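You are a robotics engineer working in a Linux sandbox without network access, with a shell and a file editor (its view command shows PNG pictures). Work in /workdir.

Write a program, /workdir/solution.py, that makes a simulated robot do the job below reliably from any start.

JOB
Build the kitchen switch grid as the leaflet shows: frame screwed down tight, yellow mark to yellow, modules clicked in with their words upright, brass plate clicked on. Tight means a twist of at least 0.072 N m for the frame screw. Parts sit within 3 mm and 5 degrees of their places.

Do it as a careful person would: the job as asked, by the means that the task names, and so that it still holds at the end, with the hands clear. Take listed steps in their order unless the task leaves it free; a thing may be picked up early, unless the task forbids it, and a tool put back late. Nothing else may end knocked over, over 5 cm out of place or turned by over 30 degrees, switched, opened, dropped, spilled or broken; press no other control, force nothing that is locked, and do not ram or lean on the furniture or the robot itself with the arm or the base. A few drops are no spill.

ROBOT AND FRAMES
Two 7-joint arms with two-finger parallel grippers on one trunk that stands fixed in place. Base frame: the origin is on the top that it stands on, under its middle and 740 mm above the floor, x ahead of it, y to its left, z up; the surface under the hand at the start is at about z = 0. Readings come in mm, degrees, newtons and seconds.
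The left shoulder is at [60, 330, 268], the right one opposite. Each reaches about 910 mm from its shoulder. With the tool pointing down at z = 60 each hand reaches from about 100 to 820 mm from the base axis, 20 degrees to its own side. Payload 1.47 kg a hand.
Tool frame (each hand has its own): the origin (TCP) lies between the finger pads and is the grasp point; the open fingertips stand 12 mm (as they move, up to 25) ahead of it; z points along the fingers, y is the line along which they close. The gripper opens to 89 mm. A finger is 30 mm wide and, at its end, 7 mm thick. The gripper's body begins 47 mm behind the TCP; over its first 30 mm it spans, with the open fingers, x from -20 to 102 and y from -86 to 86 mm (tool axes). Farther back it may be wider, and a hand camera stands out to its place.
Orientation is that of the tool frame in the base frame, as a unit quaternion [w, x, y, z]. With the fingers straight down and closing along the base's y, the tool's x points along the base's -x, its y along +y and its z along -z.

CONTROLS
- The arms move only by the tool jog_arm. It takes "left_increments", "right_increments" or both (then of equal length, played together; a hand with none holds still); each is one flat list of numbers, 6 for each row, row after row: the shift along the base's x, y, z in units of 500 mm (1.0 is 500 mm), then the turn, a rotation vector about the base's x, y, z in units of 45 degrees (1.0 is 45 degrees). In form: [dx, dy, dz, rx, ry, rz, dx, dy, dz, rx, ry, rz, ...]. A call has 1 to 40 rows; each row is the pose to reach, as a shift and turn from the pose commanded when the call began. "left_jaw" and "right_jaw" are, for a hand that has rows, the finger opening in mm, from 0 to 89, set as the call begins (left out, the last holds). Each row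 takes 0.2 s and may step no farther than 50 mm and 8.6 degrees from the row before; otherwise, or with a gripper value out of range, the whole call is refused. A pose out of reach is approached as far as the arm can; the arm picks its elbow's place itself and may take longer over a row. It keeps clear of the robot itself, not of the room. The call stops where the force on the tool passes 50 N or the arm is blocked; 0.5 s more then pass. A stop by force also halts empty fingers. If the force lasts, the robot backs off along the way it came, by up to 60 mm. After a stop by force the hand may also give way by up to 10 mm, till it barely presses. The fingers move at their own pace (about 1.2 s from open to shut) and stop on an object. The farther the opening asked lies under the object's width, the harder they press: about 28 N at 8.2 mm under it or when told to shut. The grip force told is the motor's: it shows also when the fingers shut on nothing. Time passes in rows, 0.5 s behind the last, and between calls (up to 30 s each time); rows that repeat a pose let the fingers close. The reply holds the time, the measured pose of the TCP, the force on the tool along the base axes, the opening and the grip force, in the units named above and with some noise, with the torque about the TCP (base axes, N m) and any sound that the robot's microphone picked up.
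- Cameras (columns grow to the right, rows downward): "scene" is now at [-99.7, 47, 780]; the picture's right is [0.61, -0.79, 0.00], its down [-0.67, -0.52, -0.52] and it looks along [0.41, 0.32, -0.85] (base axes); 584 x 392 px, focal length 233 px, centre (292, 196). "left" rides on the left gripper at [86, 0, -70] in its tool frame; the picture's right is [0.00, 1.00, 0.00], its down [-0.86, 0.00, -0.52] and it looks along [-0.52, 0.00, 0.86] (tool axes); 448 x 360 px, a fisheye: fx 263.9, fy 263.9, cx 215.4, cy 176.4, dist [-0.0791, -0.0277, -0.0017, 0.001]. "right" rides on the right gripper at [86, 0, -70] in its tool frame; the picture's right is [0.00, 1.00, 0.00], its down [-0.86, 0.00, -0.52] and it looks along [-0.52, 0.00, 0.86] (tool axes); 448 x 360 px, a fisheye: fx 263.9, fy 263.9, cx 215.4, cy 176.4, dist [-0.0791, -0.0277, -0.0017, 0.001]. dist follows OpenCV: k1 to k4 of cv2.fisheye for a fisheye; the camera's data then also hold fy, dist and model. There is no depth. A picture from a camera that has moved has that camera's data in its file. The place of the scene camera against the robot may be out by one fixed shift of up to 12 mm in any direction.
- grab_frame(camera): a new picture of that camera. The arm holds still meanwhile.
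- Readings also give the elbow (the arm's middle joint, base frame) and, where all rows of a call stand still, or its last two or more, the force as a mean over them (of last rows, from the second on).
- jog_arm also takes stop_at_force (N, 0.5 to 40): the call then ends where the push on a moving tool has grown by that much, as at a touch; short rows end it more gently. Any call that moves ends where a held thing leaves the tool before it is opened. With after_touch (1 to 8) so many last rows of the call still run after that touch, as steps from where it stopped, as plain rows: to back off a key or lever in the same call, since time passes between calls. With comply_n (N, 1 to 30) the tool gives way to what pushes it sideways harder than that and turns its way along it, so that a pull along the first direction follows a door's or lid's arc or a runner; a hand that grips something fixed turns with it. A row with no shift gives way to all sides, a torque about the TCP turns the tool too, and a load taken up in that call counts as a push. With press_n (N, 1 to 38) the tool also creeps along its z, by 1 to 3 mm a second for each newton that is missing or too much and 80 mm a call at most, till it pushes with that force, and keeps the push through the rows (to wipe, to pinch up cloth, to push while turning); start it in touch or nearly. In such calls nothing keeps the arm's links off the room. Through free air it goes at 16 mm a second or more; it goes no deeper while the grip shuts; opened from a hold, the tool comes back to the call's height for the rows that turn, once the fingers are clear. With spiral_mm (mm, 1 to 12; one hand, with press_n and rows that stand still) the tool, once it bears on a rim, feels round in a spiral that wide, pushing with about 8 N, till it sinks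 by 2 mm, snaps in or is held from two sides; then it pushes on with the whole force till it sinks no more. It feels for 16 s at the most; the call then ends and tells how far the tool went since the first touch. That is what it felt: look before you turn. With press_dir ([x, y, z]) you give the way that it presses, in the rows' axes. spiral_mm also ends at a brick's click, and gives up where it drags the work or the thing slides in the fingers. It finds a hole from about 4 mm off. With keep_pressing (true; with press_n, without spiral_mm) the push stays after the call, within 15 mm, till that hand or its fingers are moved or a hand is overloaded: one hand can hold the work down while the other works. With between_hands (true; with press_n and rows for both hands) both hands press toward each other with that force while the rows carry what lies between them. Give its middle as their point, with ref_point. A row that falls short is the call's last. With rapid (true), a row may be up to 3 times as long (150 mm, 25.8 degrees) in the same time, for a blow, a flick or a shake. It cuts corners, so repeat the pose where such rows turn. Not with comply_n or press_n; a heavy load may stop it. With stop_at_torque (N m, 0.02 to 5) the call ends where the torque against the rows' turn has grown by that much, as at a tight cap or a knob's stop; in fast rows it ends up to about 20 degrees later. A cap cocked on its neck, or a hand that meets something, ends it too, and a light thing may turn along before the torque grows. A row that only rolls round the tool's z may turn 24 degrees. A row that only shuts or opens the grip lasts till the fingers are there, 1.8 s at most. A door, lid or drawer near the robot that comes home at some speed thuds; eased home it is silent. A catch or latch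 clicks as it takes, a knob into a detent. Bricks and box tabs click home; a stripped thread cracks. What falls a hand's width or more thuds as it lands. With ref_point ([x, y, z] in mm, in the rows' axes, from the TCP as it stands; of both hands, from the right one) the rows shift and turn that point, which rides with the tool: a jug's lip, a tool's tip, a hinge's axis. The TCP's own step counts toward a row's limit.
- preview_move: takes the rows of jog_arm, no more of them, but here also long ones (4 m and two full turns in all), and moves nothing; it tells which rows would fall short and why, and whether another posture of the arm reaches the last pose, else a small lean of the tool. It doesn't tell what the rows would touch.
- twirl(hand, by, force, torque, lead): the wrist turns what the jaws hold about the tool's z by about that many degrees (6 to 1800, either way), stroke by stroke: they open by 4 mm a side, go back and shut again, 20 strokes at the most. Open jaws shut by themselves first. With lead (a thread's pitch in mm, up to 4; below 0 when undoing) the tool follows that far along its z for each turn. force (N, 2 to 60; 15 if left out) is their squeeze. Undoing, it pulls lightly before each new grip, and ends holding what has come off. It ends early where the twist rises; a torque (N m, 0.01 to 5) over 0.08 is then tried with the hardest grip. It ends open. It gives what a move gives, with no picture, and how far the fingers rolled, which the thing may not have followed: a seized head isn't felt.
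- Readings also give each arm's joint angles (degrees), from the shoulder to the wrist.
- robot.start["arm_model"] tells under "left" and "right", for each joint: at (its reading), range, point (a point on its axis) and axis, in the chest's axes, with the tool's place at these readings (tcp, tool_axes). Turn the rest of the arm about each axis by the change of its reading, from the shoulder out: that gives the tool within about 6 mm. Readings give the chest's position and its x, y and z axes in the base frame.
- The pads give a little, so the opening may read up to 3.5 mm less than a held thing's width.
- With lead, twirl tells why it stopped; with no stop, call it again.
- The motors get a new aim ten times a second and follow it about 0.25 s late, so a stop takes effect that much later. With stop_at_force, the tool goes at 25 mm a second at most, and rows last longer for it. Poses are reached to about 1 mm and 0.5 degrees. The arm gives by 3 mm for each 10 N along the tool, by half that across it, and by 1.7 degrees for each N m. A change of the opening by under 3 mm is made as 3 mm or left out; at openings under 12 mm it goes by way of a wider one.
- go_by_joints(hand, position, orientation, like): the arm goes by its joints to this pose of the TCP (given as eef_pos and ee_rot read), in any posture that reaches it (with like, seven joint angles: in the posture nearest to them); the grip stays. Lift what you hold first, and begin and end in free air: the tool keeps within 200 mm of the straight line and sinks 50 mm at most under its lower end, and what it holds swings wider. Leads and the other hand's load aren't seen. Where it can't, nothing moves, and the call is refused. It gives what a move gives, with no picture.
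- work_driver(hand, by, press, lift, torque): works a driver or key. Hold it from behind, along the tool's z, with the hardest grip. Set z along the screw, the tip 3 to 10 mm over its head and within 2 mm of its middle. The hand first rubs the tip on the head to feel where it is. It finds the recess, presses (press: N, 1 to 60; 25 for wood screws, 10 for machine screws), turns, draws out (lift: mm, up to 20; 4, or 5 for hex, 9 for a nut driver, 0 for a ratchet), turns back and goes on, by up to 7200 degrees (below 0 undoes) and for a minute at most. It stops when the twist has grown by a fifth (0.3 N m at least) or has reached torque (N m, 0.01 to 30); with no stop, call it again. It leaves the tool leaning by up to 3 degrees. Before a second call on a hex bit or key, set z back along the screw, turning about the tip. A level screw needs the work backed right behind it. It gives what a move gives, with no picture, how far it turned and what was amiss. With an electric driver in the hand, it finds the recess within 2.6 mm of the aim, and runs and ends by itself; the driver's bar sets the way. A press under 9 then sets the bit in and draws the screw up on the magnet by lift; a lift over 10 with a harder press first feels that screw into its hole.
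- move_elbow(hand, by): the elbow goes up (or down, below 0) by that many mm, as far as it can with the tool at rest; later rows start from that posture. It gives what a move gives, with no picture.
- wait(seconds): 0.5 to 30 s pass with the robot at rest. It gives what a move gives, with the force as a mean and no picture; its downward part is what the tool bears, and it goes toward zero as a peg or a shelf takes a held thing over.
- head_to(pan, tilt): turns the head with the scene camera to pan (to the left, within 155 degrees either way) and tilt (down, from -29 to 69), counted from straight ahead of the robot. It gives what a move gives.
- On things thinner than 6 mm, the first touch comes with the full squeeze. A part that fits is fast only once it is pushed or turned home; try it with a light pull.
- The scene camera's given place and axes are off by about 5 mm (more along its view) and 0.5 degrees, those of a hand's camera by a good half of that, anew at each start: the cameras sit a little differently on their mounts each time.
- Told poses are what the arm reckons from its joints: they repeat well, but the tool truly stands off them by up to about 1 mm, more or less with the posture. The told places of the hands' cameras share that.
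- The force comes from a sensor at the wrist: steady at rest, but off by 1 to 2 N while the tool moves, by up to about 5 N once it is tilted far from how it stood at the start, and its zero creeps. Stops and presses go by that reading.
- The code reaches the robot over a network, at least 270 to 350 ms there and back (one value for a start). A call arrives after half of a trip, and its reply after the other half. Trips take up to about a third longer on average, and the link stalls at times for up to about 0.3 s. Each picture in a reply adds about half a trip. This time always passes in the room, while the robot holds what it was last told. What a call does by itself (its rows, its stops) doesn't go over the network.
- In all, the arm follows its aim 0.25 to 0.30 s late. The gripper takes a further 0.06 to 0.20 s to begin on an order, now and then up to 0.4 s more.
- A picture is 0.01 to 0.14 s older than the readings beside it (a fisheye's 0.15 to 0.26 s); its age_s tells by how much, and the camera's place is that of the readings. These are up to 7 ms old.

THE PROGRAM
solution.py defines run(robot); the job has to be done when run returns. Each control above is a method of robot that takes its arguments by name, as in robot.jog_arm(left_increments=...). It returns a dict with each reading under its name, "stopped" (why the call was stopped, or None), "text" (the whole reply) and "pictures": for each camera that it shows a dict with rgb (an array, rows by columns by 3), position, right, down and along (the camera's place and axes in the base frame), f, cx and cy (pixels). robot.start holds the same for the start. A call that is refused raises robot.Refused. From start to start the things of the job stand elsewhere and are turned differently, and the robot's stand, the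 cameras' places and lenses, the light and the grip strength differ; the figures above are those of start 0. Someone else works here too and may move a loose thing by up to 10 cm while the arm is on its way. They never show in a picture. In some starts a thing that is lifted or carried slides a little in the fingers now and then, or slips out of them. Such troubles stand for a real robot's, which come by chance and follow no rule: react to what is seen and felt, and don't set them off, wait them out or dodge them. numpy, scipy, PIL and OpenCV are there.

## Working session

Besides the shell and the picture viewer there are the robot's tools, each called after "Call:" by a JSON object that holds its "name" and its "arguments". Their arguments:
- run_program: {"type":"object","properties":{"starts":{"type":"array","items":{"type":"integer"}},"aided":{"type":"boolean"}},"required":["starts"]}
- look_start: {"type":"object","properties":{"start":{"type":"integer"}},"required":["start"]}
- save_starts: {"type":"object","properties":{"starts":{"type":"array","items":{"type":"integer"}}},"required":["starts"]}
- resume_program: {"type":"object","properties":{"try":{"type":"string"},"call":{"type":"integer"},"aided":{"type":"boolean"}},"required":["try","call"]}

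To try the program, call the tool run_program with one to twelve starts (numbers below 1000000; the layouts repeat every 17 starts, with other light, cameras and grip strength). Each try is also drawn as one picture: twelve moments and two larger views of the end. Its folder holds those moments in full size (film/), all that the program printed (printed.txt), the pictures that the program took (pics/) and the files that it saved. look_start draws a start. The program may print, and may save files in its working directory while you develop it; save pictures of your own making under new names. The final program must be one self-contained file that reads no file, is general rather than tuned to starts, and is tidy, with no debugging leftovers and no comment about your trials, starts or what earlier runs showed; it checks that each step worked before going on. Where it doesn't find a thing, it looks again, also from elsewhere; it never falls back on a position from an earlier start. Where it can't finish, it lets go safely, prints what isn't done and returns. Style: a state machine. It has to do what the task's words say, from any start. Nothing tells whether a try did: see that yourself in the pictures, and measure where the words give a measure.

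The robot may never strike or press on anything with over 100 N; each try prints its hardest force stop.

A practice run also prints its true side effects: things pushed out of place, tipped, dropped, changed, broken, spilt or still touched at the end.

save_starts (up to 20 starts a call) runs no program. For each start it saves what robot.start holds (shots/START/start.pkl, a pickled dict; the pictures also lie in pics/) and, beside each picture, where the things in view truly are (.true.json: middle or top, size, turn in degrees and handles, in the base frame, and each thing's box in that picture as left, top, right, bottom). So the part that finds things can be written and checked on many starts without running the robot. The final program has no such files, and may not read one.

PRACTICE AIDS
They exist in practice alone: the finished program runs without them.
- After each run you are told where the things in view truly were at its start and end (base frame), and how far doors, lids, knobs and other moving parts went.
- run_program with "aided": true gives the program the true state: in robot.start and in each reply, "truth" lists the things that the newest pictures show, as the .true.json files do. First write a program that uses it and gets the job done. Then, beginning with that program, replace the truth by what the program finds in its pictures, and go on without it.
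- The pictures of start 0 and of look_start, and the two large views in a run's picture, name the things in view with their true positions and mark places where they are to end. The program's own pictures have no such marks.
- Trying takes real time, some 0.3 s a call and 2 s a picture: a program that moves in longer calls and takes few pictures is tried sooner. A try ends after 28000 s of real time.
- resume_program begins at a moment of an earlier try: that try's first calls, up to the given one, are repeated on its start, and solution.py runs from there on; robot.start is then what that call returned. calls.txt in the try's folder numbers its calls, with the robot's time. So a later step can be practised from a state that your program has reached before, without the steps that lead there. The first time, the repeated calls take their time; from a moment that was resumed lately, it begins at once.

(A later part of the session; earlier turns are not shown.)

View /workdir/dev/a.png

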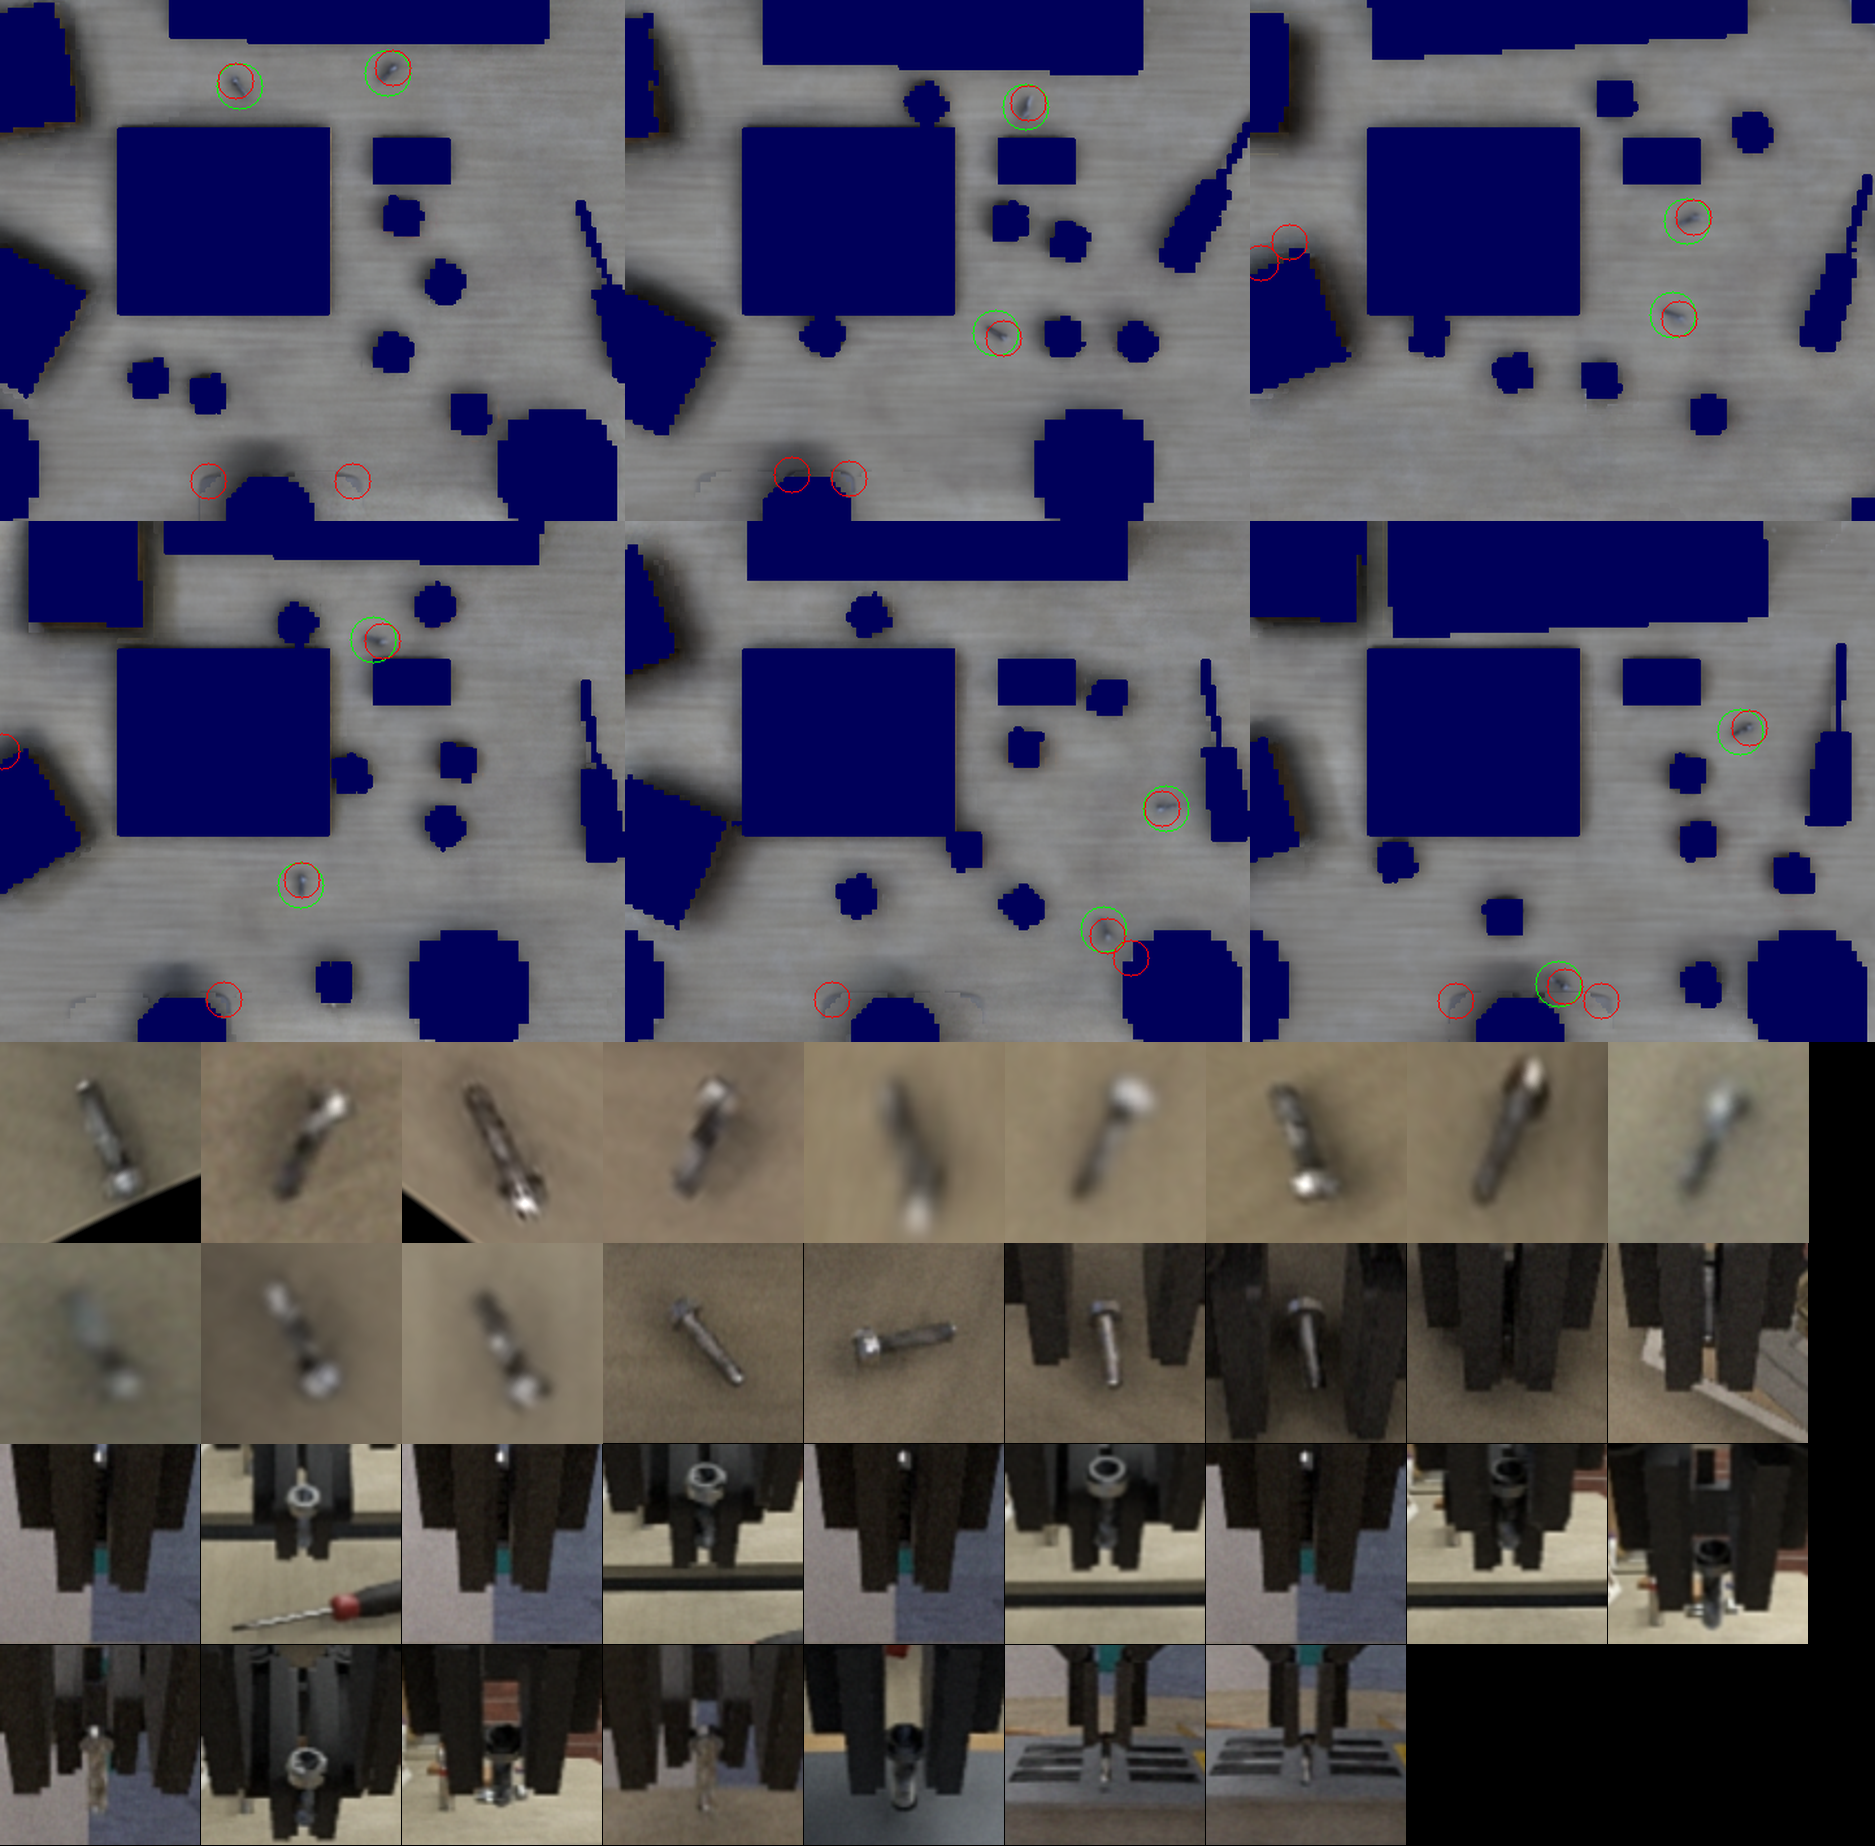

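```bash
cd /workdir && wc -l src/*.py dev/*.py && cat src/s00_head.py src/s10_arm.py
```

```text
    82 src/s00_head.py
   118 src/s10_arm.py
   257 src/s20_rig.py
   270 src/s30_sight.py
   114 src/s40_things.py
   128 dev/base.py
    16 dev/c1.py
    24 dev/c10.py
    15 dev/c2.py
    47 dev/c3.py
    17 dev/c4.py
     9 dev/c5.py
    11 dev/c6.py
    22 dev/c7.py
    20 dev/c8.py
    36 dev/c9.py
    40 dev/data.py
    19 dev/e1.py
    18 dev/e10.py
    32 dev/e11.py
    40 dev/e12.py
    17 dev/e13.py
    32 dev/e14.py
    11 dev/e15.py
    24 dev/e2.py
    25 dev/e3.py
    24 dev/e4.py
    20 dev/e5.py
     6 dev/e6.py
    22 dev/e7.py
    16 dev/e8.py
    14 dev/e9.py
     6 dev/flip.py
    28 dev/lay.py
     7 dev/lib.py
    12 dev/mock.py
    17 dev/pk.py
    15 dev/sheet.py
    10 dev/t1.py
    37 dev/t2.py
    38 dev/t3.py
    15 dev/t4.py
    25 dev/t5.py
    42 dev/t6.py
    88 dev/vis.py
    34 dev/x1.py
  1920 total
"""Builds the kitchen switch grid: frame, two screws, six modules, brass plate.

Screws, modules and the driver lie on their sides, so one hand picks each up and hands it
to the other, which takes it end-on and fits it from above.  Lengths are in mm, angles in
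degrees.  The box frame has x along a row of modules and y toward the yellow mark.
"""
import itertools
import re
from dataclasses import dataclass

import cv2
import numpy as np
from scipy.spatial.transform import Rotation

HANDS = ('left', 'right')
OTHER = {'left': 'right', 'right': 'left'}
X, Y, Z = np.eye(3)


class Trouble(Exception):
    """A step did not work out; the state machine decides what to do about it."""


# ---------------------------------------------------------------- poses (4 x 4 matrices)

def unit(v):
    v = np.asarray(v, float)
    return v / (np.linalg.norm(v, axis=-1, keepdims=True) + 1e-12)


def pose(position=(0, 0, 0), axes=None):
    T = np.eye(4)
    T[:3, 3] = position
    if axes is not None:
        T[:3, :3] = axes
    return T


def shift(x=0.0, y=0.0, z=0.0):
    return pose((x, y, z))


def turn(axis, degrees):
    return pose(axes=cv2.Rodrigues(unit(axis) * np.radians(degrees))[0])


def flat(x, y, yaw, z=0.0):
    return shift(x, y, z) @ turn(Z, yaw)


def inverse(T):
    return pose(-T[:3, :3].T @ T[:3, 3], T[:3, :3].T)


def apply(T, points):
    return np.asarray(points, float) @ T[:3, :3].T + T[:3, 3]


def heading(v):
    return float(np.degrees(np.arctan2(v[1], v[0])))


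def wrap(degrees, period=360.0):
    return (degrees + period / 2) % period - period / 2


def turn_between(A, B):
    """Rotation vector in degrees, about the base axes, that takes pose A to pose B."""
    return np.degrees(Rotation.from_matrix(B[:3, :3] @ A[:3, :3].T).as_rotvec())


def apart(A, B):
    return np.linalg.norm(A[:3, 3] - B[:3, 3]), np.linalg.norm(turn_between(A, B))


def down(position, yaw, tilt=0.0):
    """Tool pointing down with its camera looking along yaw; tilt leans the fingers that way."""
    return flat(*position[:2], yaw, position[2]) @ turn(Y, 180 - tilt)


def span(low, high, step):
    return np.arange(low, high + step / 2, step)


# ---------------------------------------------------------------- the robot's own shape

def chain(link, a, b, radius, count):
    return [(link, *p, radius) for p in np.linspace(a, b, count)]


# Balls (link, x, y, z, radius) that fill the right arm standing straight up; the left mirrors it.
ARM_BALLS = np.array(
    chain(0, (0, 0, 20), (0, 0, 140), 50, 4) + chain(1, (0, 0, 185), (0, 0, 268), 50, 3)
    + chain(2, (0, 72, 268), (0, 80, 385), 48, 4) + chain(2, (0, 40, 385), (0, 0, 385), 46, 2)
    + chain(2, (0, 0, 425), (0, 0, 465), 46, 2) + chain(3, (5, 0, 505), (52, 0, 561), 46, 3)
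    + chain(4, (52, -68, 561), (-25, -72, 695), 46, 4) + chain(4, (-25, -35, 695), (-25, 0, 700), 43, 2)
    + chain(5, (-25, 0, 745), (-25, 0, 785), 42, 2) + chain(5, (-25, -35, 825), (-25, -62, 903), 36, 3)
    + chain(6, (-25, -5, 903), (-60, 10, 903), 42, 2) + chain(6, (-101, 0, 890), (-101, 0, 980), 42, 4))
CAMERA = pose((86.3, 0, -69.9), np.transpose([(0, 1, 0), (-0.8557, 0, -0.5175), (-0.5175, 0, 0.8557)]))


def camera_pose(picture):
    axes = np.transpose([picture[axis] for axis in ('right', 'down', 'along')])
    return pose(picture['position'], Rotation.from_matrix(axes).as_matrix())


def finger_reach(opening):
    """How far the fingertips stand ahead of the TCP."""
    return float(np.interp(opening, (0, 20, 34, 45, 60, 75, 89), (23.6, 24.4, 24, 22.8, 20.2, 16.5, 11.4)))


def hand_balls(opening):
    """Balls (x, y, z, radius) in the tool frame that fill the gripper and its camera."""
    tip, half = finger_reach(opening), opening / 2
    balls = [(0, y, z, r) for y, z, r in ((0, -135, 42), (-18, -112, 38), (18, -112, 38), (0, -75, 26),
                                          (-32, -78, 26), (32, -78, 26))]
    balls += [(86, 0, -70, 21), (70, 0, -100, 14), (50, 0, -125, 14)]
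    for side in (-1, 1):
        balls += [(x, side * (half + 3.5), tip - 3.5, 3.5) for x in (-11.5, -6, 0, 6, 11.5)]
        balls += [(x, side * (half + 5.5), tip - z, 5.5) for x in (-9.5, 0, 9.5) for z in (14, 25, 36)]
        balls += [(x, side * (half + out), tip - z, 12) for x in (-6, 6)
                  for out, z in ((14, 50), (28, 60), (26 - half / 4, 80))]
    return np.array(balls, float)


POST_BALLS = np.array([(0, 0, 20, 52), (0, 0, 60, 40), (45, 0, 95, 28), (10, 0, 100, 32)]
                      + [(*p, 24) for p in np.linspace((0, 0, 130), (-150, 0, 760), 20)], float)


class Arm:
    """Kinematics of one arm, for many postures at once."""

    def __init__(self, model, chest):
        self.limits = np.array(model['range'], float)
        self.points = np.array(model['point']) + chest
        self.axes = unit(model['axis'])
        self.tool = pose(np.array(model['tcp']) + chest,
                         Rotation.from_matrix(np.transpose(model['tool_axes'])).as_matrix())
        upright = self.links(-np.array([model['at']], float))[0]
        self.points = np.array([apply(T, p) for T, p in zip(upright, self.points)])
        self.axes = np.array([T[:3, :3] @ a for T, a in zip(upright, self.axes)])
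        self.tool = upright[7] @ self.tool
        self.foot = self.points[0] * (1, 1, 0)
        self.sense = np.sign(self.axes.sum(1))

    def links(self, q):
        """Motion of the foot and the seven links away from the upright posture."""
        a = np.radians(q)[..., None, None]
        K = np.cross(np.eye(3), self.axes[:, None, :])
        R = np.eye(3) + np.sin(a) * K + (1 - np.cos(a)) * (K @ K)
        T = np.tile(np.eye(4), (len(q), 8, 1, 1))
        T[:, 1:, :3, :3] = R
        T[:, 1:, :3, 3] = self.points - np.einsum('njab,jb->nja', R, self.points)
        for j in range(2, 8):
            T[:, j] = T[:, j - 1] @ T[:, j]
        return T

    def tcp(self, q):
        return self.links(np.array([q], float))[0, 7] @ self.tool

    def solve(self, goals, start=None, swing=0.0):
        """Joint angles for the tool poses, and which of them are reached within the limits."""
        goals = np.asarray(goals)
        if start is None:
            out = goals[:, :3, 3] - 200 * goals[:, :3, 2] - self.foot
            q = np.tile([0, -15, swing, 130, 0, 65, 0.0], (len(goals), 1))
            q[:, 0] = np.degrees(np.arctan2(out[:, 1], out[:, 0])) * self.sense[0] - 0.8 * swing
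            now = self.links(q)[:, 7] @ self.tool
            x = np.einsum('nab,na->nb', now[:, :3, :3], goals[:, :3, 0])
            q[:, 6] = np.degrees(np.arctan2(x[:, 1], x[:, 0])) * self.sense[6]
        else:
            q = np.array(np.broadcast_to(start, (len(goals), 7)), float)
        for _ in range(22):
            T = self.links(q)
            now = T[:, 7] @ self.tool
            axes = np.einsum('njab,jb->nja', T[:, :7, :3, :3], self.axes)
            points = np.einsum('njab,jb->nja', T[:, :7, :3, :3], self.points) + T[:, :7, :3, 3]
            twist = Rotation.from_matrix(goals[:, :3, :3] @ now[:, :3, :3].transpose(0, 2, 1)).as_rotvec()
            error = np.c_[goals[:, :3, 3] - now[:, :3, 3], 200 * twist]
            J = np.concatenate([np.cross(axes, now[:, None, :3, 3] - points), 200 * axes], 2)
            J[:, 2] = 0
            step = J @ np.linalg.solve(J.transpose(0, 2, 1) @ J + 60 * np.eye(6), error[..., None])
            step = np.degrees(step[..., 0])
            q += step / np.maximum(1, np.abs(step).max(1, keepdims=True) / 25)
            q[:, 1::2] = np.clip(q[:, 1::2], self.limits[1::2, 0] + (3, 28, 3), self.limits[1::2, 1] - 3)
        if start is None:
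            q[:, ::2] = wrap(q[:, ::2])
        return q, (np.linalg.norm(error, axis=1) < 0.7) & (np.abs(q[:, ::2]) < 168).all(1)

    def balls(self, q, opening, load=None):
        """Centres, radii and link numbers of the balls of arm, gripper (7) and load (8)."""
        T = self.links(np.atleast_2d(q))
        hand = hand_balls(opening)
        link = np.r_[ARM_BALLS[:, 0], [7] * len(hand)]
        if load is not None:
            hand, link = np.r_[hand, load], np.r_[link, [8] * len(load)]
        centres = np.r_[ARM_BALLS[:, 1:4] * (1, self.sense[0], 1) + self.foot, apply(self.tool, hand[:, :3])]
        T = T[:, np.minimum(link, 7).astype(int)]
        centres = np.einsum('nkab,kb->nka', T[..., :3, :3], centres) + T[..., :3, 3]
        return centres, np.r_[ARM_BALLS[:, 4], hand[:, 3]], link
```

```bash
cd /workdir && cat src/s20_rig.py
```

```text
# ---------------------------------------------------------------- moving the arms

SELF_GAP = 10.0    # between parts of the robot
ROOM_GAP = 22.0    # between a travelling arm and the things on the table

# Postures for the arm that is not needed; the last ones turn its shoulder housing away.
PARKS = np.array([(a, -25, 0, 130, 0, 75, 0) for a in (-30, -10, -50, 10, 30)]
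                 + [(s, 0, a - s, 108, 0, 72, 0) for s in (-110, -155, 125) for a in (-25, 0, -45)
                    if abs(a - s) < 165], float)


class Room:
    """The things to keep clear of, as boxes: name -> list of (pose of the middle, half size)."""

    def __init__(self):
        self.boxes = {}

    def put(self, name, T, boxes):
        self.boxes[name] = [(T @ pose(np.add(low, high) / 2), np.subtract(high, low) / 2) for low, high in boxes]

    def drop(self, name):
        self.boxes.pop(name, None)

    def distance(self, points, skip=()):
        nearest = np.full(points.shape[:-1], 999.0)
        for name, boxes in self.boxes.items():
            for T, half in () if name in skip else boxes:
                out = np.abs((points - T[:3, 3]) @ T[:3, :3]) - half
                d = np.linalg.norm(np.maximum(out, 0), axis=-1) + np.minimum(out.max(-1), 0)
                nearest = np.minimum(nearest, d)
        return nearest


def ball_gap(centres, radii, others, other_radii):
    """Least gap between the balls of each posture and some fixed balls."""
    d2 = (centres ** 2).sum(-1)[..., None] + (others ** 2).sum(-1)[..., None, :] \
        - 2 * centres @ np.swapaxes(others, -1, -2)
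    return (np.sqrt(np.maximum(d2, 0)) - radii[:, None] - other_radii).min((-1, -2))


class Rig:
    """The robot's controls, with poses as matrices and paths that keep clear of the room."""

    def __init__(self, robot):
        self.robot, self.now, self.room = robot, robot.start, Room()
        chest = np.array(self.now['chest position'])
        self.arms = {h: Arm(self.now['arm_model'][h], chest) for h in HANDS}
        self.aim = {h: self.tool(h) for h in HANDS}
        self.load = dict.fromkeys(HANDS)
        # A hand camera's told pose is off by a shift in the base frame and by a small pose on its mount.
        self.camera_shift = {h: (camera_pose(self.now['pictures'][h]) @ inverse(CAMERA) - self.tool(h))[:3, 3]
                             for h in HANDS}
        self.mounts = {camera: np.eye(4) for camera in (*HANDS, 'scene')}

    def call(self, control, **arguments):
        try:
            reply = getattr(self.robot, control)(**arguments)
        except self.robot.Refused as refusal:
            raise Trouble(f'{control} was refused: {refusal}') from None
        if 'left_eef_pos' in reply:
            self.now = reply
        return reply

    def tool(self, hand):
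        w, x, y, z = self.now[hand + '_ee_rot']
        return pose(self.now[hand + '_eef_pos'], Rotation.from_quat([x, y, z, w]).as_matrix())

    def joints(self, hand):
        return np.array(self.now[hand + '_joint angles'], float)

    def width(self, hand):
        return self.now[hand + '_grip_width']

    def balls(self, hand, q=None, opening=None):
        return self.arms[hand].balls(self.joints(hand) if q is None else q,
                                     self.width(hand) if opening is None else opening, self.load[hand])

    # -- clearances

    def room_gap(self, hand, q, opening=None, skip=()):
        centres, radii, link = self.balls(hand, q, opening)
        centres, radii = centres[:, link > 2], radii[link > 2]
        return (np.minimum(self.room.distance(centres, skip), centres[..., 2]) - radii).min(1)

    def body_gap(self, hand, q, opening=None):
        """Gap to the post, to the other arm's foot and to the arm's own lower links."""
        centres, radii, link = self.balls(hand, q, opening)
        fixed = np.r_[POST_BALLS, ARM_BALLS[ARM_BALLS[:, 0] < 2, 1:] + np.r_[self.arms[OTHER[hand]].foot, 0]]
        return np.minimum(ball_gap(centres[:, link > 2], radii[link > 2], fixed[:, :3], fixed[:, 3]),
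                          ball_gap(centres[:, link > 5], radii[link > 5], centres[:, link < 3], radii[link < 3]))

    def arm_gap(self, hand, q, other_q=None, opening=None):
        centres, radii, link = self.balls(hand, q, opening)
        others, other_radii, _ = self.balls(OTHER[hand], other_q)
        return ball_gap(centres[:, link > 1], radii[link > 1], others[0], other_radii)

    def postures(self, hand, goals, opening=None, skip=(), gap=4.0, swings=(0, 30, -30)):
        """For each run of tool poses (goals[i][j]): joint angles, and their worth (below 0: unfit)."""
        goals = np.asarray(goals)
        arm = self.arms[hand]
        best, worth = np.zeros((*goals.shape[:2], 7)), np.full(len(goals), -999.0)
        for swing in swings:
            todo = np.flatnonzero(worth < 8)
            if not len(todo):
                break
            q, run, value = None, [], np.full(len(todo), 25.0)
            for j in range(goals.shape[1]):
                q, reached = arm.solve(goals[todo, j], q, swing)
                value = np.min([value, np.where(reached, 164 - np.abs(q[:, 6]), -99),
                                self.body_gap(hand, q, opening) - SELF_GAP,
                                4 * (self.room_gap(hand, q, opening, skip) - gap)], 0)
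                run.append(q)
            better = value > worth[todo] + (3 if swing else 0) * (worth[todo] > 0)
            best[todo[better]], worth[todo[better]] = np.stack(run, 1)[better], value[better]
        return best, worth

    # -- long moves, by the joints

    def leg_is_clear(self, hand, a, b, room_gap):
        q = np.linspace(a, b, 3 + int(np.abs(b - a).max() / 5))
        tcp = (self.arms[hand].links(q)[:, 7] @ self.arms[hand].tool)[:, :3, 3]
        if (np.linalg.norm(tcp - np.linspace(tcp[0], tcp[-1], len(q)), axis=1).max() > 160
                or tcp[:, 2].min() < min(tcp[0, 2], tcp[-1, 2]) - 35):
            return False
        from_ends = np.linalg.norm(tcp[:, None] - tcp[[0, -1]], axis=2)
        for gap, wanted in ((self.room_gap, room_gap), (self.body_gap, SELF_GAP + 6), (self.arm_gap, SELF_GAP + 12)):
            g = gap(hand, q)
            if (g < np.minimum(wanted, (g[[0, -1]] - 1.5 + 0.04 * from_ends).min(1))).any():
                return False
        return True

    def route(self, hand, goal):
        """The cheapest chain of clear joint moves to a posture, or None."""
        arm, here = self.arms[hand], self.joints(hand)
        if self.leg_is_clear(hand, here, goal, ROOM_GAP):
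            return [goal]
        nodes = [here, goal]
        for q in (here, goal):
            T = arm.tcp(q)
            moves = [shift(z=70), shift(z=160), pose(-70 * T[:3, 2])]
            moves += [pose(70 * np.array([np.cos(a), np.sin(a), 0.7])) for a in np.radians(range(0, 360, 60))]
            lifted, reached = arm.solve([m @ T for m in moves], q)
            nodes += list(lifted[reached])
        for azimuth in range(-40, 101, 28):
            for lean, bend in ((-25, 125), (5, 95)):
                nodes.append(np.array([azimuth, lean, 0, bend, 0, 180 - lean - bend, (here[6] + goal[6]) / 2]))
        nodes = np.array(nodes)
        free = np.min([self.room_gap(hand, nodes), self.body_gap(hand, nodes), self.arm_gap(hand, nodes)], 0)
        nodes = nodes[(free > SELF_GAP + 8) | (np.arange(len(nodes)) < 2)]
        cost = np.abs(nodes[:, None] - nodes) @ [1, 1, 0.5, 1, 0.3, 0.3, 0.2] + 40
        frontier, done = [(cost[0, j] + cost[j, 1], cost[0, j], [0, j]) for j in range(2, len(nodes))], {0}
        while frontier:
            frontier.sort(key=lambda entry: -entry[0])
            _, spent, path = frontier.pop()
            i = path[-1]
            if i in done or not self.leg_is_clear(hand, nodes[path[-2]], nodes[i], ROOM_GAP):
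                continue
            if i == 1:
                return list(nodes[path[1:]])
            done.add(i)
            frontier += [(spent + cost[i, j] + cost[j, 1] * (j != 1), spent + cost[i, j], path + [j])
                         for j in range(len(nodes)) if j not in done]
        return None

    def follow(self, hand, route):
        for q in route:
            T = self.arms[hand].tcp(q)
            x, y, z, w = Rotation.from_matrix(T[:3, :3]).as_quat().tolist()
            reply = self.call('go_by_joints', hand=hand, position=T[:3, 3].tolist(), orientation=[w, x, y, z],
                              like=q.tolist())
            self.aim[hand] = self.tool(hand)
            if reply['stopped']:
                raise Trouble(f'the {hand} arm was stopped on its way: {reply["stopped"]}')

    def park(self, hand, busy, opening=None):
        """Move this arm to where it leaves most room for the postures 'busy' of the other."""
        parks = PARKS.copy()
        parks[:, 6] = np.clip(self.joints(hand)[6], -130, 130)
        parks = parks[self.room_gap(hand, parks) > ROOM_GAP]
        gaps = np.array([self.arm_gap(OTHER[hand], busy, q, opening).min() for q in parks])
        enough = min(70, gaps.max(initial=0) - 4)
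        for i in np.argsort(-np.minimum(gaps, enough), kind='stable')[:5]:
            if np.abs(parks[i] - self.joints(hand)).max() < 12:
                return
            route = self.route(hand, parks[i])
            if route:
                return self.follow(hand, route)

    def travel(self, hand, run, opening=None, together=False):
        """Go to the first of some postures; unless they work together, the other arm makes room for all."""
        run = np.atleast_2d(run)
        if not together and self.arm_gap(hand, run, opening=opening).min() < 45:
            self.park(OTHER[hand], run, opening)
        route = self.route(hand, run[0])
        if not route and not together:
            self.park(OTHER[hand], np.r_[run, np.linspace(self.joints(hand), run[0], 8)], opening)
            route = self.route(hand, run[0])
        if not route:
            raise Trouble(f'no clear way for the {hand} arm')
        self.follow(hand, route)

    def reach(self, hand, runs, opening=None, skip=(), gap=4.0, together=False):
        """Travel to the start of the first of several runs of tool poses that the arm can do."""
        q, worth = self.postures(hand, runs, opening, skip, gap)
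        trouble = Trouble(f'out of reach of the {hand} arm')
        for i in np.argsort(-np.minimum(worth, 8), kind='stable')[:4]:
            if worth[i] > 0:
                try:
                    self.travel(hand, q[i], opening, together)
                    return i
                except Trouble as refusal:
                    trouble = refusal
        raise trouble

    # -- short moves, in a straight line

    def jog(self, hand, goal=None, step=30.0, hold=0, jaw=None, **options):
        start = self.aim[hand]
        goal = start if goal is None else goal
        way, rotation = goal[:3, 3] - start[:3, 3], turn_between(start, goal)
        count = int(np.clip(np.ceil(max(np.linalg.norm(way) / step, np.linalg.norm(rotation) / 7)), 1, 40 - hold))
        rows = np.outer(np.minimum(np.arange(1, count + hold + 1) / count, 1), np.r_[way / 500, rotation / 45])
        options[hand + '_increments'] = rows.ravel().tolist()
        if jaw is not None:
            options[hand + '_jaw'] = float(jaw)
        reply = self.call('jog_arm', **options)
        missed = reply['stopped'] or 'press_n' in options or apart(goal, self.tool(hand))[0] > 1.5
        self.aim[hand] = self.tool(hand) if missed else goal
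        return reply

    def move(self, hand, goal, step=30.0, jaw=None):
        """A straight move through free air that has to arrive."""
        for _ in range(3):
            reply = self.jog(hand, goal, step, 1, jaw)
            off, angle = apart(goal, self.tool(hand))
            if reply['stopped']:
                raise Trouble(f'the {hand} hand was stopped: {reply["stopped"]}')
            if off < 1.5 and angle < 1.2:
                return
            self.aim[hand] = self.tool(hand)
        if off > 4 or angle > 3:
            raise Trouble(f'the {hand} hand falls short by {off:.0f} mm')

    def touch(self, hand, goal, force=3.0, step=2.0):
        """Feel along a straight line; tells whether the hand met something."""
        return bool(self.jog(hand, goal, step, stop_at_force=force)['stopped'])

    def jaws(self, hand, opening):
        self.jog(hand, hold=2, jaw=opening)
        return self.width(hand)

    def press(self, hand, force, rows, give=2.0):
        """Push along the fingers without side load; tells whether something clicked."""
        reply = self.jog(hand, hold=rows, press_n=force, comply_n=give)
        return bool(re.search('snap|click', reply['text']))
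```

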